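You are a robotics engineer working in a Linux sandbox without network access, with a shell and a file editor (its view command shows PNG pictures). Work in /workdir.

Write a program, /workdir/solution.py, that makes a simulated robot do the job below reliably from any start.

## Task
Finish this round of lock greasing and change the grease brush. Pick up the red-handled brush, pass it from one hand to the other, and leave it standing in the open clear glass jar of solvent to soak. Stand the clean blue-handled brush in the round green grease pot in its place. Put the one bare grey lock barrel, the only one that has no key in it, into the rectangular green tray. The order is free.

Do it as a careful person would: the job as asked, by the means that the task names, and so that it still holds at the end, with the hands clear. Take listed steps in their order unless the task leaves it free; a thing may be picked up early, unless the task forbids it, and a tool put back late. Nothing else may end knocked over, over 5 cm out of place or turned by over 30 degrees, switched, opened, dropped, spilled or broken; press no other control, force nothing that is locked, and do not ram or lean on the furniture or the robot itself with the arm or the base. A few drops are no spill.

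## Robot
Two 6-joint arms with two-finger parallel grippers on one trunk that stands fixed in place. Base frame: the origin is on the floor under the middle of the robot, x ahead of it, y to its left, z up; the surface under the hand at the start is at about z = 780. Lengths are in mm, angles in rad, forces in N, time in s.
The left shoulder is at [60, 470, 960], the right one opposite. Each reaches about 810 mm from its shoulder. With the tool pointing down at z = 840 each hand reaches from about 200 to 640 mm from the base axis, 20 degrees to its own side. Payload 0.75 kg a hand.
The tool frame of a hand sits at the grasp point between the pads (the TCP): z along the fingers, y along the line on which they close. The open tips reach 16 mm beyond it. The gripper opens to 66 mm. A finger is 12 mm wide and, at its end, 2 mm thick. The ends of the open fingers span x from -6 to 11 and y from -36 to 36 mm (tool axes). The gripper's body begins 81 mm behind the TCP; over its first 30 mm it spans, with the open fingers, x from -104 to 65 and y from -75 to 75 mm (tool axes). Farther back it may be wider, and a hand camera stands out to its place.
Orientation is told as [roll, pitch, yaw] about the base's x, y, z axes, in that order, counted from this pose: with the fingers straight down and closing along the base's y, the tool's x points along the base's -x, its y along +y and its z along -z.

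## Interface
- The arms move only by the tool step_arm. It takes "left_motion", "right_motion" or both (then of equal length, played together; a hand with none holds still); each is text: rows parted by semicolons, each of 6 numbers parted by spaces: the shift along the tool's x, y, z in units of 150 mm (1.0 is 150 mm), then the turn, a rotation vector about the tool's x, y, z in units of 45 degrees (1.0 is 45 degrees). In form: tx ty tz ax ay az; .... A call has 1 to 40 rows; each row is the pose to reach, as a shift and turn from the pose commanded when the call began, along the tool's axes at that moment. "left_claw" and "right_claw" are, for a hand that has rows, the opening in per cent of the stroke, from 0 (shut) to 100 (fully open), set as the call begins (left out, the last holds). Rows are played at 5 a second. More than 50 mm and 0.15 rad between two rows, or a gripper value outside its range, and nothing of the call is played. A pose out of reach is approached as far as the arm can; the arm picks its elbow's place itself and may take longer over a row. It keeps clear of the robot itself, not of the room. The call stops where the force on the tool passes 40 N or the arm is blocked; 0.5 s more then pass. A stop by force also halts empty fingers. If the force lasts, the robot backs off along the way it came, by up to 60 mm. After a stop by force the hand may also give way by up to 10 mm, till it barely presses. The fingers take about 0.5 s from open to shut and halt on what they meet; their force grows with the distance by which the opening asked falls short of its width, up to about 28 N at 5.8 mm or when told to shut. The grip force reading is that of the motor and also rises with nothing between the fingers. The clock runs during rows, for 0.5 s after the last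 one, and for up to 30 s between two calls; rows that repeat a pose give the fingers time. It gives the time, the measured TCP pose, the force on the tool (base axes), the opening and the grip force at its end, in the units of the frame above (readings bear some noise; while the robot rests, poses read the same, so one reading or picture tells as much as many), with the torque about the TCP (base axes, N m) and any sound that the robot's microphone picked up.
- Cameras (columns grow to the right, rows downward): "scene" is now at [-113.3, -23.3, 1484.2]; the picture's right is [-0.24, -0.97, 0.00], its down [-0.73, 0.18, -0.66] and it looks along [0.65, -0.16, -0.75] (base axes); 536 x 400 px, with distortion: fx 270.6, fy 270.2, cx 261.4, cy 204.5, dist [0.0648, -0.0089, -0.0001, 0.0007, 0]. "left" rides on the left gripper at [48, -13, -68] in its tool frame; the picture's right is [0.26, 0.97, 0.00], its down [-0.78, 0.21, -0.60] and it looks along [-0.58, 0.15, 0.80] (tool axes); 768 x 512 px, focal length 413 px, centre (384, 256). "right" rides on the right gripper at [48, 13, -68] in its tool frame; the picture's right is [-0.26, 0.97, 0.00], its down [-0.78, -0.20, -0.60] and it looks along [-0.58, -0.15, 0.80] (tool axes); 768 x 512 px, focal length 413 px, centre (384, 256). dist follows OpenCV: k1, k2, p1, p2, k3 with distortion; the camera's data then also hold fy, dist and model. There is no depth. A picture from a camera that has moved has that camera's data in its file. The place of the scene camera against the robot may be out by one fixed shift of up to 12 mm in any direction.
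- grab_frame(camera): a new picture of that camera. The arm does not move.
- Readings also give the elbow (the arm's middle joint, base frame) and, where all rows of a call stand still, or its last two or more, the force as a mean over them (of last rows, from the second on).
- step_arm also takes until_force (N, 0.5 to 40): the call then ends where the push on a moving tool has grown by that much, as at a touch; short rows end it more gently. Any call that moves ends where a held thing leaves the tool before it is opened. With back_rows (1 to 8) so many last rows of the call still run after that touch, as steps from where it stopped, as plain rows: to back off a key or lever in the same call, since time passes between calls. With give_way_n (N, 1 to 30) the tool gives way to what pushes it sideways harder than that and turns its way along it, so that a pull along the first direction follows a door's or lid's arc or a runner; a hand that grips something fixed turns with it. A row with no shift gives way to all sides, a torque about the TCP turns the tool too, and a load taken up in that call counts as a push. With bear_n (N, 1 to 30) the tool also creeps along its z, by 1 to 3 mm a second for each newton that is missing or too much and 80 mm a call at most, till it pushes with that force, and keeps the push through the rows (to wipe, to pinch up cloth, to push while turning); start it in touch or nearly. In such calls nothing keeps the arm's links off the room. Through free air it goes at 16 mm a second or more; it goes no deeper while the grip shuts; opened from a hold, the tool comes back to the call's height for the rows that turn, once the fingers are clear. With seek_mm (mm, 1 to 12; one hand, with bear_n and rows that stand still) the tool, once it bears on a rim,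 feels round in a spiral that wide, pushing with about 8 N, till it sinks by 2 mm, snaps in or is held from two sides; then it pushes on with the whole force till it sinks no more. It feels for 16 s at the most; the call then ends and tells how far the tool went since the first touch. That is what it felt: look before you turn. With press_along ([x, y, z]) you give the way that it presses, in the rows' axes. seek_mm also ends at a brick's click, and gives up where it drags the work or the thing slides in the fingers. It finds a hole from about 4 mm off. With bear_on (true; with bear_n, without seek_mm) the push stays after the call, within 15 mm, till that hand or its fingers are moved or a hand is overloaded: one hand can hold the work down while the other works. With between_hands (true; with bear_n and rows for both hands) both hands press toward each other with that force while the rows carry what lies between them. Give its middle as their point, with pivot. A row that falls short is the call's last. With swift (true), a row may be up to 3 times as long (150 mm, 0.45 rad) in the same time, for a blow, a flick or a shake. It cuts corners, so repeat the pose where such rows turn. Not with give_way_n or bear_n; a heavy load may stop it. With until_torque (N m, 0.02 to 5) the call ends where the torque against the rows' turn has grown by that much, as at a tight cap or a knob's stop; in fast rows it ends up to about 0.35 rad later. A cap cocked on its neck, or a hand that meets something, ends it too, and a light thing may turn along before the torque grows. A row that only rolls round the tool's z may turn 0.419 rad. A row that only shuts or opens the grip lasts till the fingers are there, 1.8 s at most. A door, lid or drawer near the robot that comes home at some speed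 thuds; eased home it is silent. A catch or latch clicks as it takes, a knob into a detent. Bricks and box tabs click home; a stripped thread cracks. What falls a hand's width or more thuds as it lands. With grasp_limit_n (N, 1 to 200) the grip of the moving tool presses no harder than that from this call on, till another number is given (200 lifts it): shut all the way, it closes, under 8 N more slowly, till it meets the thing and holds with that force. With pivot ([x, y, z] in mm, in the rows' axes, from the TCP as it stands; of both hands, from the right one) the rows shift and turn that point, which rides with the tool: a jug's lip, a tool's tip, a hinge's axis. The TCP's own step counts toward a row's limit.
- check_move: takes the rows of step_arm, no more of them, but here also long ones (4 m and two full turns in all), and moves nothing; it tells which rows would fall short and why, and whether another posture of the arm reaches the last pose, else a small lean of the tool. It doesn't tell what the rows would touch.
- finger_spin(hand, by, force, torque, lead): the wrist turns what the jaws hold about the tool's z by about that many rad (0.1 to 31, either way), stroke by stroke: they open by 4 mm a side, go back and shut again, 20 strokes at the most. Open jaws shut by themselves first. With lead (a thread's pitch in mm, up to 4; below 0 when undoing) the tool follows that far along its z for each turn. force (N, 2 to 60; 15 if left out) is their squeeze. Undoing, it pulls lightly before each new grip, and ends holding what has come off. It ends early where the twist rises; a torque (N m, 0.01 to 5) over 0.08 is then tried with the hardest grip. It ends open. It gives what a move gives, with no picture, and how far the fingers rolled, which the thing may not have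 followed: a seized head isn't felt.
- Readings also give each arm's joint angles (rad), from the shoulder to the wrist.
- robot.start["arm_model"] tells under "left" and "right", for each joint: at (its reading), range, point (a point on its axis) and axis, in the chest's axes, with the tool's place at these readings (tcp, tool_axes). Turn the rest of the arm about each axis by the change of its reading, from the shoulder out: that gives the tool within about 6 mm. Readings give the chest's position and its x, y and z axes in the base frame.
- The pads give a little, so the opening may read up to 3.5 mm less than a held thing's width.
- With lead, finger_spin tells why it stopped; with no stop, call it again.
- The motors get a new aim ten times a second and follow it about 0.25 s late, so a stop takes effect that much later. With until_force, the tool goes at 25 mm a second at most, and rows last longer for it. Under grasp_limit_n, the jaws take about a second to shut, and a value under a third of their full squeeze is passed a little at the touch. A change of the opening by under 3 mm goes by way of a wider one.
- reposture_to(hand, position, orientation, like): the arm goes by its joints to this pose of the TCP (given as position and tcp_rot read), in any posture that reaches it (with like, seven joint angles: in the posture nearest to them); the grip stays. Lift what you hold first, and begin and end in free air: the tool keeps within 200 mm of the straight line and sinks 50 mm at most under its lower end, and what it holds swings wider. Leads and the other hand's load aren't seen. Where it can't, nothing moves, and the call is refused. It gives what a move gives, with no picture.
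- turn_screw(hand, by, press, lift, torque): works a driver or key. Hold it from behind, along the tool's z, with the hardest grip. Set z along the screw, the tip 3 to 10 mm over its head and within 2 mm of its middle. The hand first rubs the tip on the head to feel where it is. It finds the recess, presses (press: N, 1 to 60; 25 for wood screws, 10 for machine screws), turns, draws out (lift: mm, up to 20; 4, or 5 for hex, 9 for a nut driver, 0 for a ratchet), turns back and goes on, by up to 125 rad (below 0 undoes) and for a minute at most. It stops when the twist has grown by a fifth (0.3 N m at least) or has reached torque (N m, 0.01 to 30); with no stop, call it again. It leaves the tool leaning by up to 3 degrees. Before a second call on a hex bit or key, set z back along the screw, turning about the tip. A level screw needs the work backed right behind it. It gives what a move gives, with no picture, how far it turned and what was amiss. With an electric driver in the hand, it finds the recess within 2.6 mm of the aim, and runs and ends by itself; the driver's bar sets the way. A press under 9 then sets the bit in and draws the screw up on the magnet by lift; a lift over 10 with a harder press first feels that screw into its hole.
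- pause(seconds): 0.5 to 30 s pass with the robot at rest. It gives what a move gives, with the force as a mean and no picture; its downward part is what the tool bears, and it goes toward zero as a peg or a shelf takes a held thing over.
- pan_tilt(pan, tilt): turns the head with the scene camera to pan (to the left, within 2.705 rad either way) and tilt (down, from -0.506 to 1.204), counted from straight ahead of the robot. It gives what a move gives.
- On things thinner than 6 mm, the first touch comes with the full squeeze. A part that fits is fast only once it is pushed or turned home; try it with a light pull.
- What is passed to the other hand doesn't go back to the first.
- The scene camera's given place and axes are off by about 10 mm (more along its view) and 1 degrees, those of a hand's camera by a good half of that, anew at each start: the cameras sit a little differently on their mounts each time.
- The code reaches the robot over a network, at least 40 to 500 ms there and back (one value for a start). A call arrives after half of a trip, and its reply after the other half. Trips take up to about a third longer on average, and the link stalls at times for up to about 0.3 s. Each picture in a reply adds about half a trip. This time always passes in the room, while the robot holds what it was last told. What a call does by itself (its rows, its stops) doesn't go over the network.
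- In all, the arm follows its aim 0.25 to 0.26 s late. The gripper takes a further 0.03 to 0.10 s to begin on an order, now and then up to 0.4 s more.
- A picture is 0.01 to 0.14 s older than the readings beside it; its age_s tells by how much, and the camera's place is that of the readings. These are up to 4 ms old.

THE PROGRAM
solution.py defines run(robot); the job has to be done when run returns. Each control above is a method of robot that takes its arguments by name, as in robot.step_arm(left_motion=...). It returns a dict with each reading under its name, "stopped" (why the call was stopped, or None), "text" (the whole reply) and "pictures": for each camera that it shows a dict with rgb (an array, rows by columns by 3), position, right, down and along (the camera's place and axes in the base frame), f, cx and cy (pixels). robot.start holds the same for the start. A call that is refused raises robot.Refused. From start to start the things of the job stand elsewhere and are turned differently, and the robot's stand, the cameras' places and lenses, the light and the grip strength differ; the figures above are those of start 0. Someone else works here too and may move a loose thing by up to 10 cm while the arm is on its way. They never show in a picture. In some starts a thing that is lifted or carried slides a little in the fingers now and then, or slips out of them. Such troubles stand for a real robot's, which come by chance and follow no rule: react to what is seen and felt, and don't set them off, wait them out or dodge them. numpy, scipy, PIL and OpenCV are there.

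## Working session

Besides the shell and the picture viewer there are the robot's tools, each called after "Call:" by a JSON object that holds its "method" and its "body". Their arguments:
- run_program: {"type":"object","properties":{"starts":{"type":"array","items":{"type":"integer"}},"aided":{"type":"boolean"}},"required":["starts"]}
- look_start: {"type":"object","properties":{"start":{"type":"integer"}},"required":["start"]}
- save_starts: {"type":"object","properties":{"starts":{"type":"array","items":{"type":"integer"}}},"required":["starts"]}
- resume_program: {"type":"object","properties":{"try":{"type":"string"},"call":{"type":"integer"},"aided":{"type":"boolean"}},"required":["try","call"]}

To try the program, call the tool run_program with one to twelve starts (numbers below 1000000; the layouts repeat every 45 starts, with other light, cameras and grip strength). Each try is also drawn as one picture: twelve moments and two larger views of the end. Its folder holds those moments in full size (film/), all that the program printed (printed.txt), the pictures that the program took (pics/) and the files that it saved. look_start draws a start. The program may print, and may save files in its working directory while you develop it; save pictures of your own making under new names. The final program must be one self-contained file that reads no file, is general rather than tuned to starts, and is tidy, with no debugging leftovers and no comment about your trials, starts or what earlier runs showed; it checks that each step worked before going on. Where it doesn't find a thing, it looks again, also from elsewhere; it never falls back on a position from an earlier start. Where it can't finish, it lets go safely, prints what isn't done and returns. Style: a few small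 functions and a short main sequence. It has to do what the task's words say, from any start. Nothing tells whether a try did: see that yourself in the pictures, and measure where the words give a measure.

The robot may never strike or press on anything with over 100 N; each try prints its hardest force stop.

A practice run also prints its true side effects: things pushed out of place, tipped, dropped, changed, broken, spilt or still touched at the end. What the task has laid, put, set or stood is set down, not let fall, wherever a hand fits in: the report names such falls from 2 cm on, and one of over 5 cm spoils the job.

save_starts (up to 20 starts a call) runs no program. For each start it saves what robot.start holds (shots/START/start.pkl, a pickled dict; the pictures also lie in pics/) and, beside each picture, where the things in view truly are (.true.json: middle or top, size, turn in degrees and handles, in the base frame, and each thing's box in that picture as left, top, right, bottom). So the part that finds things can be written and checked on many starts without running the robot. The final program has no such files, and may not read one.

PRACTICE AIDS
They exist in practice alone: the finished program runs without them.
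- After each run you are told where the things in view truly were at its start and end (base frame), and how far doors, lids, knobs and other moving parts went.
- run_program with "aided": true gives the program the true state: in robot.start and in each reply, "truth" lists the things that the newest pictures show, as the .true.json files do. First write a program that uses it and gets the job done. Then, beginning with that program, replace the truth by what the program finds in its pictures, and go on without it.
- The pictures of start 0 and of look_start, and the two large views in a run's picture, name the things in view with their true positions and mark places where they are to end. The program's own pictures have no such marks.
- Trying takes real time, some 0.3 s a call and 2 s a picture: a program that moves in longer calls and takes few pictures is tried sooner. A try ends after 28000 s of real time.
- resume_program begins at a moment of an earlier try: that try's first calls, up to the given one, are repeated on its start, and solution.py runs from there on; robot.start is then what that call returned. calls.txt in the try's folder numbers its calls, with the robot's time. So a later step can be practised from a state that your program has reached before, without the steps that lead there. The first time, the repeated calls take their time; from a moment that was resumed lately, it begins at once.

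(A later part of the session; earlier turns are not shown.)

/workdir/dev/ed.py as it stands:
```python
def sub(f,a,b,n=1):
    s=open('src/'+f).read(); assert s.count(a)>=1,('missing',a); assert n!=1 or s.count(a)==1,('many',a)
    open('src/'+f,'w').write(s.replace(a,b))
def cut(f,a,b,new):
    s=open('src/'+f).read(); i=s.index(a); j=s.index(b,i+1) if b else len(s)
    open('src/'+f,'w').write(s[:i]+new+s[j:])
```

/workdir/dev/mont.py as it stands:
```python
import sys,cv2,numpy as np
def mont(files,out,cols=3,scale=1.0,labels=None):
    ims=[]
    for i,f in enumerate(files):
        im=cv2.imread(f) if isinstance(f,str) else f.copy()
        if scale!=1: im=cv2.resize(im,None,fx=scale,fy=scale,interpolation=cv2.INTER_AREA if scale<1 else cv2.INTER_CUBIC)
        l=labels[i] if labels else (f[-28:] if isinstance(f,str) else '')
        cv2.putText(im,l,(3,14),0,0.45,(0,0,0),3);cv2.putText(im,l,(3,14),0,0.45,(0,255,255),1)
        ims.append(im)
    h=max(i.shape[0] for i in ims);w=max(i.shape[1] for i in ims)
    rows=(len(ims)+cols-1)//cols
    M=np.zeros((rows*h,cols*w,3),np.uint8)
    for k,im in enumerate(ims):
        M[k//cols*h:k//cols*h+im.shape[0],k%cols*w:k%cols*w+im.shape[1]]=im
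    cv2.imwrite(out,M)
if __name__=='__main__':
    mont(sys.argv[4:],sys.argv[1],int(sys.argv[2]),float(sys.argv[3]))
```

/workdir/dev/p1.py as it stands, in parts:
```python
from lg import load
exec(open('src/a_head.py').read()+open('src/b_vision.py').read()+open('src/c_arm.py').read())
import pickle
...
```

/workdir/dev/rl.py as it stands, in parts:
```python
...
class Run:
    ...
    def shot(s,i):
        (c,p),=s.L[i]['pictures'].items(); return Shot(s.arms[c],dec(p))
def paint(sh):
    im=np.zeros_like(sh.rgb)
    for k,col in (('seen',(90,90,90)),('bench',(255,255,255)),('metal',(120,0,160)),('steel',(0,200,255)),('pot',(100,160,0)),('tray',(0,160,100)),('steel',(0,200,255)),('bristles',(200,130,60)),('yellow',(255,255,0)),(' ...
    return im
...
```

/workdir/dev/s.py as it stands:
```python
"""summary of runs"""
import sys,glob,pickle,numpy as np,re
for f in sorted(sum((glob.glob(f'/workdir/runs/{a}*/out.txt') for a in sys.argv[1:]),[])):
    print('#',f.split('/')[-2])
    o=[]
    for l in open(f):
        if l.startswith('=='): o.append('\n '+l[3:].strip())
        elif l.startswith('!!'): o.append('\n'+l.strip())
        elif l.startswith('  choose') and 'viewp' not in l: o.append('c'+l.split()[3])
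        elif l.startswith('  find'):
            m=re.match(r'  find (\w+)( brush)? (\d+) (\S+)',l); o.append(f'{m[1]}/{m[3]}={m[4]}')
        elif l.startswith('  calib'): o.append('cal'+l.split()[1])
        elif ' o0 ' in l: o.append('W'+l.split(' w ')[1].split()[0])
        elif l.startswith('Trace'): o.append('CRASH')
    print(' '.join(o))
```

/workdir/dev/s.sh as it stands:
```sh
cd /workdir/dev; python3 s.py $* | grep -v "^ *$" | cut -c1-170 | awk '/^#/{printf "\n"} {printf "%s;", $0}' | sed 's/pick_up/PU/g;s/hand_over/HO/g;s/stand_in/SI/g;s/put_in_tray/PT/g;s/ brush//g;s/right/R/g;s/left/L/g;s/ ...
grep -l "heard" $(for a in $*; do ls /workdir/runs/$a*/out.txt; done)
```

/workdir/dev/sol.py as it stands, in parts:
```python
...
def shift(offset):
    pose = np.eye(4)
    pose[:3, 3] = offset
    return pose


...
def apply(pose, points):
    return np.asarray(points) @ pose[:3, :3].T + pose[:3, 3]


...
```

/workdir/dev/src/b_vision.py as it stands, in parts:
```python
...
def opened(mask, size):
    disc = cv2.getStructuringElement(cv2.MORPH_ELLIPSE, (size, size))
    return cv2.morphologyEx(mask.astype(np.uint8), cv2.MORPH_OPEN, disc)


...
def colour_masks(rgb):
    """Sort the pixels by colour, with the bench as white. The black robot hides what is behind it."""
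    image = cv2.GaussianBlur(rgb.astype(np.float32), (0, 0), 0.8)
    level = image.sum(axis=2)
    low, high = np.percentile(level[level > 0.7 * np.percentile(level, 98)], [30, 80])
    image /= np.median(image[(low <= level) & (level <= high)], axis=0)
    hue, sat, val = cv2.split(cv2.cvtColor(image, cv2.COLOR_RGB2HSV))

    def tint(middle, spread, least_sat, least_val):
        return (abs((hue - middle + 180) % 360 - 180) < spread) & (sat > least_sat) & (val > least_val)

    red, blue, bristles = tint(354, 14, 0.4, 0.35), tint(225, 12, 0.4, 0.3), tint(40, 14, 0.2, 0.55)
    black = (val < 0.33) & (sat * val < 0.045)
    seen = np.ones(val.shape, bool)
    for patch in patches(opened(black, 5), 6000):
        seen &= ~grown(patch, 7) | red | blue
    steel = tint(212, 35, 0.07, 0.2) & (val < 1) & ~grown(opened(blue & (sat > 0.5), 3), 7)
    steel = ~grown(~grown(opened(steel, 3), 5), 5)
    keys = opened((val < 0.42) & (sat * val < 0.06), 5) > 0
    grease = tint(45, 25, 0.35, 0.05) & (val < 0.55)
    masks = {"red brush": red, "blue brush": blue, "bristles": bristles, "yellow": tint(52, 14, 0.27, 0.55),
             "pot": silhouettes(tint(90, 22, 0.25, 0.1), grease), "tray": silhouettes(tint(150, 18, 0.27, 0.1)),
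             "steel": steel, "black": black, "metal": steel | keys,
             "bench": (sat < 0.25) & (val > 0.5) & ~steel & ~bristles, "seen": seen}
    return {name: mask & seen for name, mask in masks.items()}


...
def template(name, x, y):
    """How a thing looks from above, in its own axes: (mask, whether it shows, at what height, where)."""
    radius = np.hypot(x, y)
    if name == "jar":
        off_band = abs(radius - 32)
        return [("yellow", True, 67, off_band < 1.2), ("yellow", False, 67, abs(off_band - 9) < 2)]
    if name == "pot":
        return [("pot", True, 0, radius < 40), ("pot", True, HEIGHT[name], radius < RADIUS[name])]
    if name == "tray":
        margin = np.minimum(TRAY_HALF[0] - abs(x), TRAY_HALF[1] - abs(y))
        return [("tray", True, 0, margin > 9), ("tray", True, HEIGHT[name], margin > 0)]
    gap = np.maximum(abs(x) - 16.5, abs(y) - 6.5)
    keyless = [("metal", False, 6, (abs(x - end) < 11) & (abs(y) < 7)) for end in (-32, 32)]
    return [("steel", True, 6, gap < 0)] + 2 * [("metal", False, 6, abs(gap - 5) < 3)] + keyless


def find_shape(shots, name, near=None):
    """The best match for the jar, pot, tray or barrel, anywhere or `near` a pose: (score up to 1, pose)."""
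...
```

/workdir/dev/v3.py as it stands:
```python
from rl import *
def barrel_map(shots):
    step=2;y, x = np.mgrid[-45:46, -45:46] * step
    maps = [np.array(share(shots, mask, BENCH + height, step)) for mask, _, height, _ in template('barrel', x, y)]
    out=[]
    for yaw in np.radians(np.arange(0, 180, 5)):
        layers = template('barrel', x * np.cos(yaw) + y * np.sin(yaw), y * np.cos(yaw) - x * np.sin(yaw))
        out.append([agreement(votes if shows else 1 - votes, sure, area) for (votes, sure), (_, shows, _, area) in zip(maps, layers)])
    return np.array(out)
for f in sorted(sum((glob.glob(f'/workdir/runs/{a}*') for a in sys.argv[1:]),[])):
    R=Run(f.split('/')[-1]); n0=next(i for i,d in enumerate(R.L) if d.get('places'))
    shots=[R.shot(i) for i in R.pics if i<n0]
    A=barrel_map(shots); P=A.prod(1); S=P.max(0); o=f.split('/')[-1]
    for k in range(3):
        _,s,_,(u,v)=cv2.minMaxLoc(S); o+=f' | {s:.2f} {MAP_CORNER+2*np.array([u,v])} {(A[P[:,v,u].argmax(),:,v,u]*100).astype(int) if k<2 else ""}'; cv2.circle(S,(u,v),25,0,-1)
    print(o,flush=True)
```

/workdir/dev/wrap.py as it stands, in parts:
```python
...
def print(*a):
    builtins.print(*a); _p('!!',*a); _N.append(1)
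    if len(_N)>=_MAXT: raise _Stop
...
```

```bash
cd /workdir/runs; ../dev/s.sh 019; grep -n "find\|==\|!!\|choose\|hold" 019_start24/out.txt | grep -v "find .* 12 " | cut -c1-200 | head -60
```

```text
# 019_start20;cal1284 .89 .88 .8 .94 .94 .79 .52 .9 .24 cinf c29 ; PU R barrel c29 .83 c23 W12.4 ; PT R c49 .95 c48 .98 .88 .53 .9 .2 cinf c10 ; PU R red 110 c10 .79 c4 W6.2 ; HO R c11 c1 c-2 W3.3 ; SI L jar c-19 .67 c-26 .64 .82 .51 .91 .22 cinf c8 ; PU R blue 155 c8 .69 c5 W5.4 ; SI R pot c-24 .96 c-27 .92 .74;
# 019_start21;cal1344 .92 .87 .91 .95 .94 .79 .28 .89 .2 cinf c55 ; PU R barrel c55 .65 c52 W34.4 ; lay_on_bench R c162 .33 .86 .19 c10 c45 ; PU L barrel c10 .89 c8 W12.4 ; PT L c78 .93 c73 .93 .89 .31 .88 .19 c26 c10 ; PU R red 110 c10 .8 c4 W6.4 ; HO R c11 c1 c-1 W2.2 ; SI L jar c-20 .93 c-24 .84 .62 .28 .79 .18 c65 c10 ; PU R blue 155 c10 .67 c4 W5.1 ; SI R pot c-18 .96 c-28 .91 .78;
# 019_start22;cal1427 .92 .85 .87 .9 .93 .8 .89 .3 .14 cinf c32 ; PU R barrel c32 .82 c28 W32.4 ; lay_on_bench R c159 .89 .3 .14 c9 c30 ; PU L barrel c9 .89 c8 W12.4 ; PT L c73 .91 c74 .95 .91 .89 .29 .14 c69 c6 ; PU R red 110 c6 .79 c3 W6.6 ; HO R c8 c0 c-0 W4.7 ; SI L jar c-21 .8 c-24 .73 .69 .89 .3 .14 cinf c12 ; PU R blue 155 c12 .68 c6 W5.5 ; SI R pot c-17 .93 c-27 .88 .79;
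# 019_start24;cal1256 .92 .89 .86 .95 .94 .82 .28 .21 .23 c110 c54 ; PU R barrel c54 .63 c51 W34.2 ; lay_on_bench R c159 .28 .21 .24 c13 c47 ; PU L barrel c13 .88 c10 W12.5 ; PT L c60 .86 c69 .98 .89 .29 .21 .25 c37 c8 ; PU R red 110 c8 .8 c3 W6.3 ; HO R c10 c1 c-1 W3.6 ; SI L jar c-19 .74 c-26 .65 .74 .29 .2 .24 c69 c40 ; PU R blue 155 c40 .6 c29 .75 c37 .57 c30 .73 c37 ;!! Looking again: things keep moving. .65 .89 .75 .94 .92 .69 .28 .21 .24 c70 c39 ; PU R blue 155 c39 .6 c29 .74 c37 .57 c28 .75 c36 ;!! Looking again: things keep moving. .7 .88 .78 .94 .95 .73 .29 .21 .22 c69 c40 ; PU R blue 155 c40 .59 c28 .75 c37 .57 c29 .74 c37 ;!! Looking again: things keep moving. .63 .89 .78 .95 .95 .72 .28 .21 .23 c71 c39 ; PU L blue 110 c71 .8 c66 W5.1 ; HO L c11 c20 c22 W3.3 ; SI R pot c-25 .97 c-27 .94 .75;
# 019_start25;cal1368 .89 .87 .83 .96 .94 .76 .42 .14 .66 cinf c38 ; PU R barrel c38 .89 c32 W12.5 ; PT R c127 .91 c127 .92 .85 .49 .14 .7 cinf c12 ; PU R red 110 c12 .78 c5 W6.2 ; HO R c12 c1 c-2 W5.3 ; SI L jar c-19 .78 c-26 .7 .78 .55 .14 .69 cinf c9 ; PU R blue 155 c9 .66 c3 W5.5 ; SI R pot c-18 .97 c-27 .97 .78;
# 019_start26;cal1299 .9 .87 .93 .94 .94 .8 .31 .92 .14 c117 c52 ; PU R barrel c52 .71 c47 W32.8 ; lay_on_bench R c159 .32 .92 .14 c24 c42 ; PU L barrel c24 .9 c9 W12.3 ; PT L c66 .88 c71 .98 .88 .3 .92 .14 c30 c6 ; PU R red 110 c6 .77 c3 W6.4 ; HO R c8 c1 c-2 W5.0 ; SI L jar c-17 .82 c-24 .73 .66 .32 .92 .14 cinf c9 ; PU R blue 155 c9 .65 c5 W5.0 ; SI R pot c-22 .94 c-25 .9 .73;
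# 019_start27;cal1268 .88 .84 .95 .89 .9 .65 .18 .15 .86 cinf c21 ; PU R barrel c21 .86 c17 W12.3 ; lay_on_bench R c169 .18 .15 .86 c15 c15 ; PU L barrel c15 .86 c10 W12.6 ; PT L c59 .93 c60 .96 .89 .19 .15 .86 cinf c12 ; PU R red 110 c12 .8 c5 W6.0 ; HO R c11 c13 c6 W1.8 ; SI L jar c-6 .92 c-15 .76 .69 .18 .15 .86 cinf c9 ; PU R blue 155 c9 .66 c3 W5.2 ; SI R pot c-20 .94 c-29 .92 .76;
# 019_start28;cal1397 .93 .89 .86 .93 .95 .8 .81 .23 .14 cinf c40 ; PU R barrel c40 .66 c36 W32.3 ; lay_on_bench R c159 .84 .23 .14 c8 c33 ; PU L barrel c8 .92 c6 W12.0 ; PT L c56 .9 c55 .97 .96 .84 .23 .14 cinf c7 ; PU R red 110 c7 .8 c4 W6.5 ; HO R c8 c1 c-2 W2.4 ; SI L jar c-17 .76 c-24 .7 .7 .81 .23 .14 c40 c9 ; PU R blue 155 c9 .7 c6 W5.6 ; SI R pot c-23 .95 c-27 .95 c-27 .9 .77;
# 019_start29;cal1113 .9 .88 .9 .93 .94 .79 .19 .14 .92 cinf c32 ; PU R barrel c32 .83 c25 W12.5 ; PT R c99 ;!! Looking again: the R arm was stopped. .79 .83 .9 .62 .79 .48 ; PT R c109 .94 c110 .92 .92 .19 .14 .92 c69 c8 ; PU R red 110 c8 .79 c4 W6.4 ; HO R c10 c1 c-2 W5.2 ; SI L jar c-14 .82 c-18 .72 .83 .18 .14 .93 cinf c8 ; PU R blue 155 c8 .69 c4 W5.5 ; SI R pot c-25 .96 c-28 .91 .78;
# 019_start30;cal1459 .93 .81 .88 .94 .92 .76 .8 .14 .48 cinf c54 ; PU R barrel c54 .61 c53 W34.2 ; lay_on_bench R c160 .8 .14 .52 c7 c46 ; PU L barrel c7 .91 c7 W11.9 ; PT L c70 .96 c66 .94 .85 .8 .14 .48 c42 c65 ; PU R red 110 c65 .79 c55 W5.9 ; HO R c11 c16 c10 W5.2 ; SI L jar c-23 .78 c-26 .7 .68 .77 .14 .32 cinf c10 ; PU R blue 155 c10 .69 c3 W5.6 ; SI R pot c-19 .92 c-28 .89 .72;
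# 019_start31;cal1384 .91 .89 .86 .86 .93 .7 .14 .23 .14 cinf c45 ; PU R barrel c45 .46 c34 W33.9 ; PT R c103 .8 c101 .97 .95 .14 .23 .14 cinf c10 ; PU R red 110 c10 .79 c4 W6.3 ; HO R c7 c1 c-2 W2.6 ; SI L jar c-19 .81 c-21 .71 .82 .14 .23 .14 cinf c11 ; PU R blue 155 c11 .71 c8 W5.5 ; SI R pot c-24 .92 c-27 .92 .74;
# 019_start8;cal1436 .92 .86 .8 .94 .93 .78 .14 .19 .14 cinf c47 ; PU R barrel c47 .87 c43 W12.1 ; PT R c75 .9 c72 .95 .95 .14 .19 .14 cinf c36 ; PU R red 110 c36 .78 c30 W6.2 ; HO R c12 c-0 c-2 W5.2 ; SI L jar c-22 .78 c-24 .72 .86 .14 .19 .14 cinf c10 ; PU R blue 155 c10 .69 c5 W5.8 ; SI R pot c-18 .84 c-23 .85 .78;
42:  find jar 2 0.28 (array([414., 308., 780.]), 0, 0) true ([414.0, 303.0, 821.0], -145.0, 0, [780.0, 863.0]) 0.1s
43:  find tray 2 0.21 (array([616., 114., 780.]), 175, 0) true ([622.0, 90.0, 797.0], -85.0, 0, [780.0, 815.0]) 0.3s
44:  find pot 2 0.23 (array([ 544., -223.,  780.]), 0, 0) true ([533.0, -228.0, 814.0], -118.0, 0, [780.0, 848.0]) 0.1s
45:  choose left barrel_grasps 110.5 [565.6 -25.4 792.7] x[ 2.6 -7.8  5.6] z[ 3.7 -4.6 -8.1] 36 0.0s
46:  choose right barrel_grasps 54.3 [567.4 -33.2 795.9] x[-7.8 -3.7 -5. ] z[ 4.5  2.1 -8.7] 52 0.0s
47:== pick_up right barrel
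48:  choose right barrel_grasps 54.3 [567.4 -33.2 795.9] x[-7.8 -3.7 -5. ] z[ 4.5  2.1 -8.7] 52 0.0s
51:  find barrel 1 0.63 (array([572., -30., 786.]), 135, 0) true ([566.0, -36.0, 786.0], 112.0, 88, [779.0, 794.0]) 0.7s
52:  choose right barrel_grasps 51.8 [570.  -32.  795.9] x[-6.1 -6.1 -5. ] z[ 3.5  3.5 -8.7] 52 0.0s
65:== lay_on_bench right
66:  choose right set_downs 159.8 [367.5   2.4 798. ] x[ 2.  -9.8 -0. ] z[ -0.   0. -10.] 40.2 0.1s
84:  find jar 2 0.28 (array([415., 308., 780.]), 0, 0) true ([414.0, 303.0, 821.0], -145.0, 0, [780.0, 863.0]) 0.1s
85:  find tray 2 0.21 (array([622., 110., 780.]), 175, 0) true ([622.0, 90.0, 797.0], -85.0, 0, [780.0, 815.0]) 0.3s
86:  find pot 2 0.24 (array([ 543., -223.,  780.]), 0, 0) true ([533.0, -228.0, 814.0], -118.0, 0, [780.0, 848.0]) 0.1s
87:  choose left barrel_grasps 13.8 [370.9   3.6 794.9] x[-9.8 -2.  -0. ] z[ 1.  -4.9 -8.6] 36 0.0s
88:  choose right barrel_grasps 47.9 [368.8   1.5 796. ] x[ 1.9 -9.8  0.9] z[  0.2  -0.9 -10. ] 52 0.0s
89:== pick_up left barrel
90:  choose left barrel_grasps 13.8 [370.9   3.6 794.9] x[-9.8 -2.  -0. ] z[ 1.  -4.9 -8.6] 36 0.0s
93:  find barrel 1 0.88 (array([370.,  -6., 786.]), 175, 0) true ([366.0, -6.0, 786.0], 86.0, 88, [776.0, 797.0]) 0.7s
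94:  choose left barrel_grasps 10.0 [372.5  -6.2 796. ] x[-10.    0.9  -0. ] z[  0.  -0. -10.] 36 0.0s
107:== put_in_tray left
108:  choose left set_downs 60.5 [635.4 113.9 800.8] x[-9.2 -2.6 -3. ] z[ 3.6 -2.2 -9.1] 18.5 1.6s
110:  choose right viewpoints -27.9 [460.6 -97.7 949.7] x[-4.7 -8.1 -3.4] z[ 1.7  3.  -9.4] 66 0.1s
113:  find tray 1 0.86 (array([634., 100., 780.]), 90, 0) true ([622.0, 90.0, 797.0], -85.0, 0, [780.0, 815.0]) 0.3s
114:  choose left set_downs 69.0 [641.9 132.5 799.3] x[ 2.  -9.3  3. ] z[ 3.7 -2.1 -9.1] 18.0 2.0s
130:  choose left viewpoints -40.1 [ 491.1  219.1 1038.3] x[-7.1  7.1 -0. ] z[  0.  -0. -10.] 66 0.0s
133:  find tray 1 0.98 (array([622.,  98., 780.]), 95, 0) true ([620.0, 91.0, 797.0], -85.0, 0, [780.0, 815.0]) 0.3s
134:  find barrel 1 0.89 (array([652., 124., 786.]), 105, 0) true ([646.0, 122.0, 790.0], -161.0, 88, [780.0, 801.0]) 0.7s
139:  find jar 2 0.29 (array([415., 308., 780.]), 0, 0) true ([414.0, 303.0, 821.0], -145.0, 0, [780.0, 863.0]) 0.1s
140:  find tray 2 0.21 (array([606., 112., 780.]), 0, 0) true ([620.0, 91.0, 797.0], -85.0, 0, [780.0, 815.0]) 0.3s
141:  find pot 2 0.25 (array([ 543., -223.,  780.]), 0, 0) true ([533.0, -228.0, 814.0], -118.0, 0, [780.0, 848.0]) 0.1s
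142:  choose left brush_grasps 37.6 [ 325.4 -131.6  794.2] x[-4.9  7.7 -4.1] z[ 2.2 -3.4 -9.1] 32 0.0s
143:  choose right brush_grasps 8.3 [ 327.8 -135.2  794. ] x[-5.4  8.4  0. ] z[  0.   0. -10.] 32 0.0s
144:== pick_up right red brush 110
145:  choose right brush_grasps 8.3 [ 327.8 -135.2  794. ] x[-5.4  8.4  0. ] z[  0.   0. -10.] 32 0.0s
148:  find red brush 1 0.8 (array([ 338.5, -152.8,  784. ]), 123, 0) true ([334.0, -154.0, 784.0], 123.0, 0, [780.0, 788.0]) 0.0s
149:  choose right brush_grasps 3.3 [ 328.7 -137.7  794. ] x[-5.5  8.4  0. ] z[  0.   0. -10.] 32 0.0s
162:== hand_over right
164:  choose right offerings 10.7 [400. -60. 930.] x[-10.   0.   0.] z[ 0.   8.7 -5. ] 66 0.2s
167:  choose left takings 1.8 [449.1 -43.8 934.3] x[-10.   -0.   -0.1] z[ 0.1 -8.6 -5.1] 66 0.0s
170:  hold [114.   -0.   12.5] x[10. -0.  0.] z[-0.  0. 10.]
171:  choose left takings -1.9 [449.1 -43.4 934.1] x[-10.   -0.   -0.1] z[ 0.1 -8.6 -5.1] 66 0.0s
185:== stand_in left jar
186:  choose left standings -19.8 [467.1 316.2 927.7] x[-5.  -0.9 -8.6] z[ 8.5  1.5 -5.1] 66 0.0s
189:  choose right viewpoints -32.7 [ 330.     9.7 1106.2] x[-2.2 -8.4 -5. ] z[ 1.3  4.8 -8.7] 66 0.0s
192:  find jar 1 0.74 (array([415., 306., 780.]), 0, 0) true ([414.0, 303.0, 821.0], -145.0, 0, [780.0, 863.0]) 0.0s
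193:  hold [166.8   0.    0.6] x[10.   0.  -0.2] z[ 0.2 -0.  10. ]
194:  choose left standings -26.8 [468.8 315.5 929.9] x[-4.9 -0.9 -8.7] z[ 8.5  1.5 -5. ] 66 0.0s
206:  find jar 1 0.65 (array([415., 306., 780.]), 0, 0) true ([414.0, 303.0, 821.0], -145.0, 0, [780.0, 863.0]) 0.0s
207:  hold [167.5   0.    0.4] x[10.  -0.  -0.2] z[ 0.2 -0.  10. ]
219:  choose left viewpoints -43.1 [ 495.3  257.8 1172.1] x[ 4.7 -8.1  3.4] z[ 1.7 -3.  -9.4] 66 0.0s
223:  find red brush 3 0.74 (array([460.3, 313.4, 893.7]), -171, 54) true ([457.0, 309.0, 891.0], -171.0, 109, [781.0, 1000.0]) 0.1s
229:  find jar 2 0.29 (array([415., 308., 780.]), 0, 0) true ([414.0, 303.0, 821.0], -145.0, 0, [780.0, 863.0]) 0.1s
230:  find tray 2 0.2 (array([606., 114., 780.]), 0, 0) true ([620.0, 91.0, 797.0], -85.0, 0, [780.0, 815.0]) 0.3s
231:  find pot 2 0.24 (array([ 544., -223.,  780.]), 0, 0) true ([533.0, -228.0, 814.0], -118.0, 0, [780.0, 848.0]) 0.1s
232:  choose left brush_grasps 69.7 [489.6 -21.2 793.3] x[-2.9 -8.1  5.1] z[-0.6 -5.2 -8.5] 32 0.0s
233:  choose right brush_grasps 40.9 [500.3  13.3 795.5] x[-2.5 -8.8 -3.9] z[ 1.1  3.8 -9.2] 32 0.0s
234:== pick_up right blue brush 155
235:  choose right brush_grasps 40.9 [500.3  13.3 795.5] x[-2.5 -8.8 -3.9] z[ 1.1  3.8 -9.2] 32 0.0s
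239:  find blue brush 1 0.6 (array([489.1, -30.5, 784. ]), -105, 0) true ([491.0, -13.0, 784.0], -106.0, 0, [780.0, 788.0]) 0.0s
```

```bash
cd /workdir/runs; grep -h "find \(jar\|pot\|tray\) 2 " 019*/out.txt | awk '{print $2,$4}' | sort | awk '{a[$1]=a[$1]" "$2} END{for(k in a) print k,a[k]}'; grep -n -B6 -A3 "stopped in row" 019_start29/out.txt | cut -c1-200; grep -n -B3 -A2 "stopped in row" 019_start25/out.txt | cut -c1-200;  grep  "find barrel" 019_start26/out.txt | cut -c1-200
```

```text
jar  0.18 0.18 0.18 0.18 0.19 0.19 0.19 0.19 0.19 0.19 0.23 0.23 0.23 0.23 0.23 0.23 0.23 0.28 0.28 0.28 0.28 0.29 0.29 0.29 0.29 0.3 0.3 0.3 0.3 0.31 0.32 0.32 0.32 0.42 0.48 0.48 0.49 0.51 0.52 0.52 0.53 0.55 0.79 0.86 0.88 0.89
pot  0.14 0.14 0.14 0.14 0.14 0.14 0.22 0.23 0.23 0.24 0.24 0.24 0.25 0.28 0.28 0.31 0.33 0.66 0.69 0.7 0.77 0.8 0.8 0.8 0.81 0.81 0.84 0.84 0.86 0.86 0.86 0.86 0.89 0.89 0.89 0.89 0.9 0.9 0.91 0.92 0.92 0.92 0.92 0.92 0.92 0.93
tray  0.14 0.14 0.14 0.14 0.14 0.14 0.14 0.14 0.14 0.14 0.14 0.14 0.14 0.14 0.14 0.14 0.14 0.14 0.14 0.14 0.14 0.14 0.14 0.14 0.14 0.14 0.14 0.14 0.15 0.15 0.15 0.15 0.18 0.19 0.19 0.2 0.2 0.2 0.21 0.21 0.21 0.21 0.21 0.21 0.22 0.24
62-46 r t113.4 n4  [ 556.2 -130.7  802.1] low5.7 lag [ -5.5  -6.4 -29.2] 2.9 F [-2. -3. -9.] w 12.5    ([562.0, -135.0, 792.0], 95.0, 87, [784.0, 800.0])
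63-47 r t115.2 n5  [ 559.3 -127.7  825.9] low29.5 lag [ -4.5  -3.  -27.2] 3.0 F [-4. -2. -8.] w 12.5    ([565.0, -132.0, 816.0], 106.0, 88, [808.0, 824.0])
64-48 r t116.7 n3  [ 560.9 -127.6  840.3] low43.8 lag [ -2.4   0.2 -24.2] 2.2 F [28. 19. -4.] w 12.5    ([567.0, -132.0, 830.0], 127.0, 88, [822.0, 838.0])
65-49 r t118.1 n3  [ 561.1 -156.   881.2] low84.8 lag [ -2.4  -0.5 -24.7] 2.5 F [-5. -2. -8.] w 12.6    ([566.0, -160.0, 871.0], 76.0, 87, [863.0, 879.0])
66-== put_in_tray right
67-  choose right set_downs 99.5 [619.2 -35.  798.2] x[ 8.9 -2.   4.1] z[ 4.5  3.5 -8.2] 18.6 2.9s
68:50 r t123.4 n13  [ 586.5 -120.4  870.9] low73.7 lag [0. 0. 0.] 0.0 F [-6. -3. -0.] w 12.6 stopped in row 7 (right hand): the force on the tool passed its limit at 40 N (the readings are from after 
69-!! Looking again: the right arm was stopped.
70-51 l t124.6 n2 o66 [ 247.5  410.5 1101.2] low303.5 lag [-1.4  2.3  0.7] 1.0 F [ 0.  0. -1.] w 65.8   ['stops so far: 1, the hardest at 40 N'] 
71-52 r t130.3 n24  [ 379.3 -326.5 1089.9] low293.2 lag [-0.9  0.9 -3.7] 0.3 F [14.  8.  6.] w 12.6   ['stops so far: 1, the hardest at 40 N'] ([380.0, -329.0, 1079.0], -81.0, 91, [1072.0, 1087.0])
--
119-89 r t238.7 n4  [611.  -53.8 852.8] low55.7 lag [-0.8 -5.4  4. ] 0.3 F [-26. -21.   1.] w 12.6   ['stops so far: 1, the hardest at 40 N'] ([622.0, -54.0, 845.0], -151.0, 67, [830.0, 860.0])
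120-90 r t239.9 n2  [613.7 -51.4 837.7] low40.6 lag [ 1.9 -3.  10.9] 0.9 F [-0. -1.  4.] w 12.6   ['stops so far: 1, the hardest at 40 N'] ([625.0, -52.0, 830.0], -151.0, 67, [815.0, 845.0])
121-91 r t241.3 n3  [613.4 -50.3 826.8] low29.7 lag [ 2.8 -3.3 11.5] 1.3 F [5. 3. 6.] w 12.6   ['stops so far: 1, the hardest at 40 N'] ([624.0, -50.0, 819.0], -151.0, 67, [804.0, 834.0])
122-92 r t243.0 n4  [609.7 -50.5 809.1] low11.9 lag [ 0.9 -5.   5.7] 0.9 F [-28. -20.   3.] w 12.6   ['stops so far: 1, the hardest at 40 N'] ([620.0, -51.0, 801.0], -151.0, 68, [787.0, 816.0])
123-93 r t244.3 n2  [610.6 -48.2 809.1] low11.9 lag [-0.1 -4.7  6.1] 0.8 F [-23. -17.   4.] w 12.6   ['stops so far: 1, the hardest at 40 N'] ([622.0, -48.0, 801.0], -150.0, 67, [786.0, 816.0])
124-94 r t245.9 n3 o19 [610.6 -46.8 808.5] low10.3 lag [-0.1 -3.3  5.6] 0.6 F [-20. -16.   3.] w 18.6   ['stops so far: 1, the hardest at 40 N'] ([624.0, -46.0, 790.0], 168.0, 88, [783.0, 798.0])
125:95 r t247.8 n5  [614.9 -44.1 836.5] low38.3 lag [0. 0. 0.] 0.0 F [ 4.  4. -0.] w 18.6 stopped in row 5 (right hand): the force on the tool passed its limit at 40 N (the readings are from after the
126-96 r t249.3 n3  [613.1 -45.8 843.7] low45.5 lag [ -2.6  -2.6 -25.3] 1.9 F [14. 10. -7.] w 18.6   ['stops so far: 2, the hardest at 40 N'] 
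127-97 r t250.8 n3  [611.2 -46.4 854.3] low56.1 lag [ 1.  -0.1  4.9] 0.6 F [-20. -15.  -1.] w 18.6   ['stops so far: 2, the hardest at 40 N'] 
128-98 r t252.4 n4  [608.3 -71.  899.6] low101.4 lag [ -0.2   2.1 -19.3] 1.0 F [30. 22. -1.] w 18.6   ['stops so far: 2, the hardest at 40 N'] 
80-59 r t131.4 n3 o18 [608.9 -30.2 806.9] low8.9 lag [0.2 3.8 8.4] 1.0 F [17. 11. -0.] w 18.1    ([616.0, -30.0, 790.0], 84.0, 88, [783.0, 798.0])
81-60 r t132.8 n4  [610.  -31.8 815.7] low17.7 lag [ -3.9  -2.  -30.5] 2.7 F [17. 14. -8.] w 18.1    
82-61 r t134.4 n5  [610.5 -31.2 835.8] low37.8 lag [ -1.6  -2.4 -28.9] 2.6 F [30. 23. -6.] w 18.1    
83:62 r t135.1 n4  [609.5 -31.7 833.4] low35.4 lag [0. 0. 0.] 0.0 F [12.  8. -0.] w 18.1 stopped in row 1 (right hand): the force on the tool passed its limit at 40 N (the readings are from after the 
84-63 r t136.4 n3  [609.6 -32.1 845.4] low47.4 lag [ -2.7  -3.7 -21.1] 1.9 F [ 1. -0. -7.] w 18.1   ['stops so far: 1, the hardest at 40 N'] 
85-64 r t137.4 n2  [608.4 -32.  847.6] low49.6 lag [-0.8 -3.5 -0.8] 0.5 F [-19. -16.  -3.] w 18.1   ['stops so far: 1, the hardest at 40 N'] 
  find barrel 12 0.8 (array([564., -38., 786.]), 110, 0) true ([566.0, -36.0, 786.0], 112.0, 88, [779.0, 794.0]) 2.6s
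  find barrel 1 0.71 (array([564., -40., 786.]), 115, 0) true ([566.0, -36.0, 786.0], 112.0, 88, [779.0, 794.0]) 0.7s
  find barrel 1 0.9 (array([370.,  -2., 786.]), 100, 0) true ([372.0, 0.0, 786.0], 15.0, 88, [776.0, 797.0]) 0.7s
  find barrel 1 0.88 (array([670., 128., 786.]), 15, 0) true ([666.0, 134.0, 790.0], -73.0, 88, [780.0, 801.0]) 0.7s
```

```bash
cd /workdir/dev; cat > v5.py <<'EOF'
from rl import *
import re
ims=[];lab=[]
show=sys.argv[1]=='s'
for f in sorted(sum((glob.glob(f'/workdir/runs/{a}') for a in sys.argv[2:]),[])):
    n=f.split('/')[-1]; R=Run(n); last=None; o=n
    for l in open(f+'/out.txt'):
        if ' PIC ' in l: last=int(l.split()[0])
        if 'find barrel 1 ' in l:
            t=eval(l.split('true ')[1].rsplit(' ',1)[0]); sh=R.shot(last); x,y,_=t[0]
            s,P=find_shape([sh],'barrel',shift([x,y,786])); o+=f' | {l.split()[3]}>{s:.2f} {(P[:2,3]-[x,y]).astype(int)} {int((np.degrees(np.arctan2(P[1,0],P[0,0]))-t[1]+45)%90-45)}'
            p=apply(inv(sh.camera),P[:3,3])@sh.lens.T; u,v=(p[:2]/p[2]).astype(int)
            if show:
                for im in (sh.rgb,paint(sh)):
                    im=np.pad(im,((110,110),(110,110),(0,0)))[v:v+220,u:u+220]; ims.append(im[...,::-1]); lab.append(f'{n[4:]} {last}')
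                break
    print(o,flush=True)
if show: mont(ims,'/workdir/pics/m1.png',6,1,lab)
EOF
python3 v5.py s 019_start21 019_start24 019_start26 019_start28 019_start30 019_start31
```

```text
019_start21 | 0.65>0.64 [6 2] 23
019_start24 | 0.63>0.63 [6 6] 23
019_start26 | 0.71>0.71 [-2 -4] 3
019_start28 | 0.66>0.65 [-2  0] 3
019_start30 | 0.61>0.61 [0 6] 23
019_start31 | 0.46>0.44 [ 4 -2] -12
```

View /workdir/pics/m1.png

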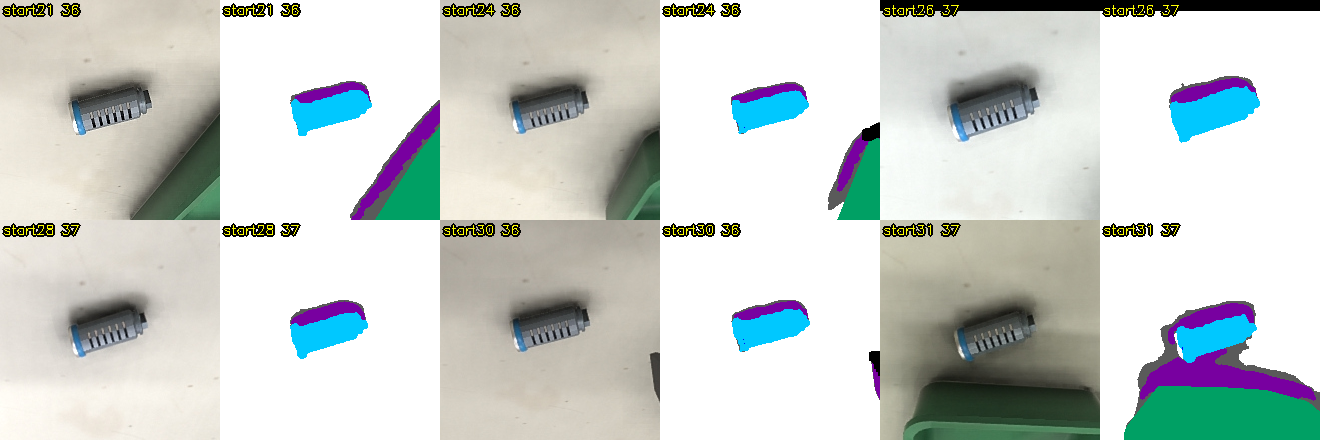

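```bash
cd /workdir/dev; cat > /tmp/e.py <<'EOF'
from ed import *
sub('b_vision.py','''"metal": steel | keys,''','''"metal": steel | black & (val < 0.25), "key": steel | dark,''')
sub('b_vision.py','''    keys = opened((val < 0.42) & (sat * val < 0.06), 5) > 0''','''    dark = opened((val < 0.38) & (sat * val < 0.06), 5) > 0''')
sub('b_vision.py','''keyless = [("metal"''','''keyless = [("key"''')
EOF
PYTHONPATH=. python3 /tmp/e.py; (timeout 550 python3 v3.py 017_start16 017_start3 018_start1[02479] 019_start2[7-9] 019_start3 > /tmp/a.txt &) ; python3 v5.py n '019*' '018*'; sleep 3; cat /tmp/a.txt; grep -n "PIC\|find blue" ../runs/019_start24/out.txt | grep -B1 "find blue brush 1 " | head -8 | cut -c1-150
```

```text
018_start10 | 0.89>0.87 [2 8] 3 | 0.92>0.93 [9 8] 5
018_start11 | 0.77>0.76 [-6  4] -2 | 0.9>0.87 [2 3] -2
018_start12 | 0.9>0.88 [2 2] -2 | 0.94>0.93 [ 7 -3] 2
018_start14 | 0.9>0.85 [-4  6] 3 | 0.92>0.93 [0 1] 2
018_start15 | 0.94>0.91 [2 0] -2 | 0.91>0.86 [ 1 -3] -2 | 0.93>0.91 [ 7 -7] 4
018_start17 | 0.93>0.89 [-2 -2] -2 | 0.92>0.95 [1 3] -1
018_start18 | 0.95>0.93 [-2 -2] 3 | 0.79>0.80 [2 2] -5
018_start19 | 0.96>0.91 [6 4] -2 | 0.88>0.86 [9 9] 4
019_start20 | 0.83>0.82 [-4  2] -2 | 0.88>0.87 [0 3] -5
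019_start21 | 0.65>0.75 [6 2] 7 | 0.89>0.90 [ 5 -3] 0 | 0.89>0.88 [12 -2] -3
019_start22 | 0.82>0.91 [2 0] 3 | 0.89>0.89 [ 2 -1] 0 | 0.91>0.92 [ 6 -5] -6
019_start24 | 0.63>0.72 [6 6] 7 | 0.88>0.93 [4 0] -1 | 0.89>0.90 [6 2] -4
019_start25 | 0.89>0.87 [4 6] 3 | 0.85>0.85 [ 6 12] 6
019_start26 | 0.71>0.83 [-2 -4] 3 | 0.9>0.90 [-2 -2] -5 | 0.88>0.88 [ 4 -8] -7
019_start27 | 0.86>0.86 [2 0] -2 | 0.86>0.86 [4 1] -6 | 0.89>0.91 [ 5 -2] 1
019_start28 | 0.66>0.78 [-2  0] 3 | 0.92>0.91 [-1 -1] -3 | 0.96>0.96 [ 4 -3] -6
019_start29 | 0.83>0.83 [-4  4] -2 | 0.92>0.91 [4 6] 7
019_start30 | 0.61>0.71 [-2  6] 7 | 0.91>0.93 [-4  3] 2 | 0.85>0.85 [0 1] -3
019_start31 | 0.46>0.77 [6 0] 3 | 0.95>0.92 [8 3] 4
019_start8 | 0.87>0.89 [ 6 -4] 3 | 0.95>0.96 [10 -1] 7
017_start16 | 0.81 [ 572 -132] [90 96 96 97 99] | 0.56 [ 670 -486] [88 81 81 97 97] | 0.42 [636 -62] 
017_start3 | 0.83 [ 566 -142] [94 95 95 96 99] | 0.54 [ 660 -496] [90 78 78 98 98] | 0.42 [ 710 -306] 
018_start10 | 0.70 [ 570 -132] [88 96 96 84 99] | 0.39 [740 188] [62 80 80 99 96] | 0.38 [684 500] 
018_start12 | 0.80 [570 -36] [90 95 95 97 99] | 0.54 [ 668 -480] [72 93 93 92 91] | 0.53 [ 664 -388] 
018_start14 | 0.78 [564 -34] [85 96 96 97 99] | 0.52 [ 660 -420] [64 92 92 97 96] | 0.42 [ 548 -486] 
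018_start17 | 0.71 [ 564 -138] [86 94 94 96 95] | 0.45 [ 658 -490] [70 81 81 98 97] | 0.39 [736 178] 
018_start19 | 0.78 [ 572 -132] [88 95 95 96 99] | 0.52 [ 586 -338] [71 88 88 99 93] | 0.51 [ 670 -484] 
019_start27 | 0.69 [ 570 -188] [76 96 96 97 99] | 0.50 [ 664 -540] [80 81 81 97 96] | 0.46 [556 574] 
019_start28 | 0.81 [564 -88] [88 97 97 97 99] | 0.43 [738 228] [68 79 79 99 97] | 0.42 [ 538 -444] 
019_start29 | 0.83 [ 564 -134] [91 96 96 96 99] | 0.46 [ 708 -294] [67 83 83 99 99] | 0.41 [548 590] 
019_start30 | 0.78 [614 -84] [89 95 95 96 99] | 0.54 [ 712 -436] [90 80 80 97 94] | 0.52 [ 600 -324] 
238:172 PIC right
239:  find blue brush 1 0.6 (array([489.1, -30.5, 784. ]), -105, 0) true ([491.0, -13.0, 784.0], -106.0, 0, [780.0, 788.0]) 0.0s
242:174 PIC right
243:  find blue brush 1 0.75 (array([494.8,  -7. , 784. ]), -106, 0) true ([491.0, -13.0, 784.0], -106.0, 0, [780.0, 788.0]) 0.0s
246:176 PIC right
247:  find blue brush 1 0.57 (array([490. , -27.3, 784. ]), -105, 0) true ([491.0, -13.0, 784.0], -106.0, 0, [780.0, 788.0]) 0.0s
250:178 PIC right
251:  find blue brush 1 0.73 (array([495. ,  -6.9, 784. ]), -106, 0) true ([491.0, -13.0, 784.0], -106.0, 0, [780.0, 788.0]) 0.0s
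```

```bash
cd /workdir/dev; python3 rl.py 4m 0.45 019_start24 172 174 32 33; grep -n PIC ../runs/019_start24/out.txt | sed -n 12,15p
```

```text
30:30 PIC right
40:33 PIC left
41:34 PIC right
50:36 PIC rightTraceback (most recent call last):
  File "/workdir/dev/rl.py", line 32, in <module>
    sh=R.shot(int(a));ims.append(sh.rgb[...,::-1]);lab.append(f'{nm} {a} {sh.arm.name}')
  File "/workdir/dev/rl.py", line 23, in shot
    (c,p),=s.L[i]['pictures'].items(); return Shot(s.arms[c],dec(p))
    ^^^^^^
ValueError: not enough values to unpack (expected 1, got 0)
```

View /workdir/pics/m1.png

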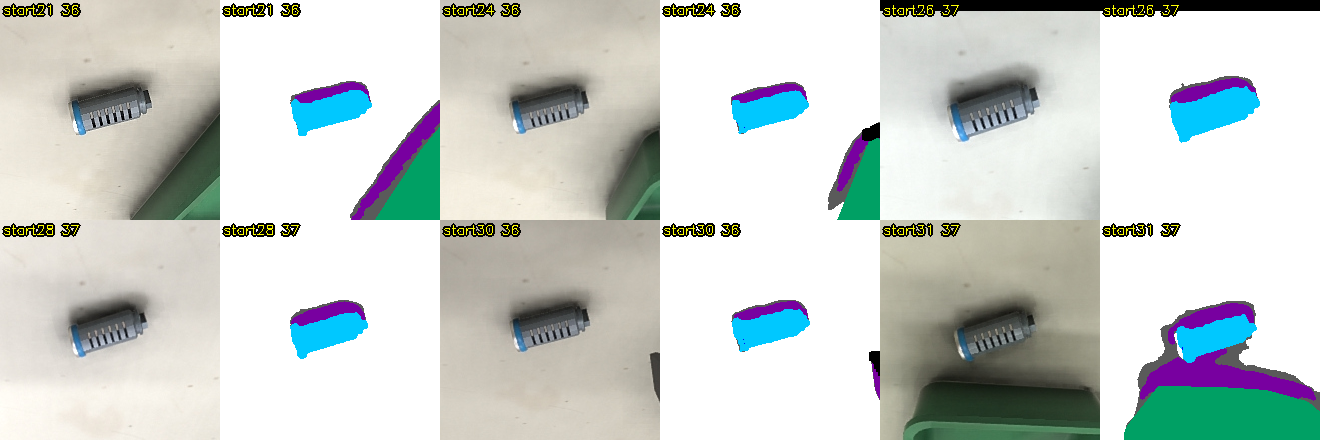

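```bash
cd /workdir/dev; python3 rl.py 4m 0.45 019_start24 172 174 33 34; python3 - <<'EOF'
import glob,re,numpy as np
from numpy import array
for f in sorted(glob.glob('/workdir/runs/01[789]*/out.txt')):
    o=f.split('/')[-2]
    for l in open(f):
        m=re.match(r'  find (red|blue) brush 1 (\S+) (\(.*\)) true (\(.*\)) ',l)
        if m:
            p,y,_=eval(m[3]);t=eval(m[4]);d=p[:2]-t[0][:2];a=np.radians(t[1])
            o+=f' {m[1][0]}{d@[np.cos(a),np.sin(a)]:.0f}/{d@[-np.sin(a),np.cos(a)]:.0f}'
    print(o[4:],end='; ')
EOF
```

```text
start11 r-4/6 b-4/-6; start13 r-4/-6 b3/6; start16 r-5/5 b-6/4; start3 r-0/-1 b-6/1; start4 r-5/2 b3/-2; start6 r1/-0 b4/-0; start7 r1/-8 b-4/-7; start9 r-2/-6 b-1/6; start10 r-0/-5 b0/-5; start11 r-3/6 b-5/-6; start12 r-2/-2 b-3/2; start14 r-4/-4 b2/3; start15 r-2/-1 b-2/-1; start17 r-2/-4 b-2/3; start18 r0/-4 b-0/-3; start19 r-2/5 b2/-5; start20 r-3/5 b-1/-5; start21 r-4/-4 b-3/-5; start22 r-4/0 b-2/-0; start24 r-1/-4 b17/3 b-7/2 b14/3 b-7/2 b17/3 b-7/2 b19/3 b-6/2 b20/3 b-6/2 b16/3 b-7/2 b-5/2; start25 r3/-3 b4/-3; start26 r-0/-2 b0/-4; start27 r-0/-1 b-0/-1; start28 r-2/-4 b-2/-2; start29 r3/2 b-4/-4; start30 r-3/5 b2/4; start31 r0/4 b-2/5; start8 r-4/-5 b-2/-4; 
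```

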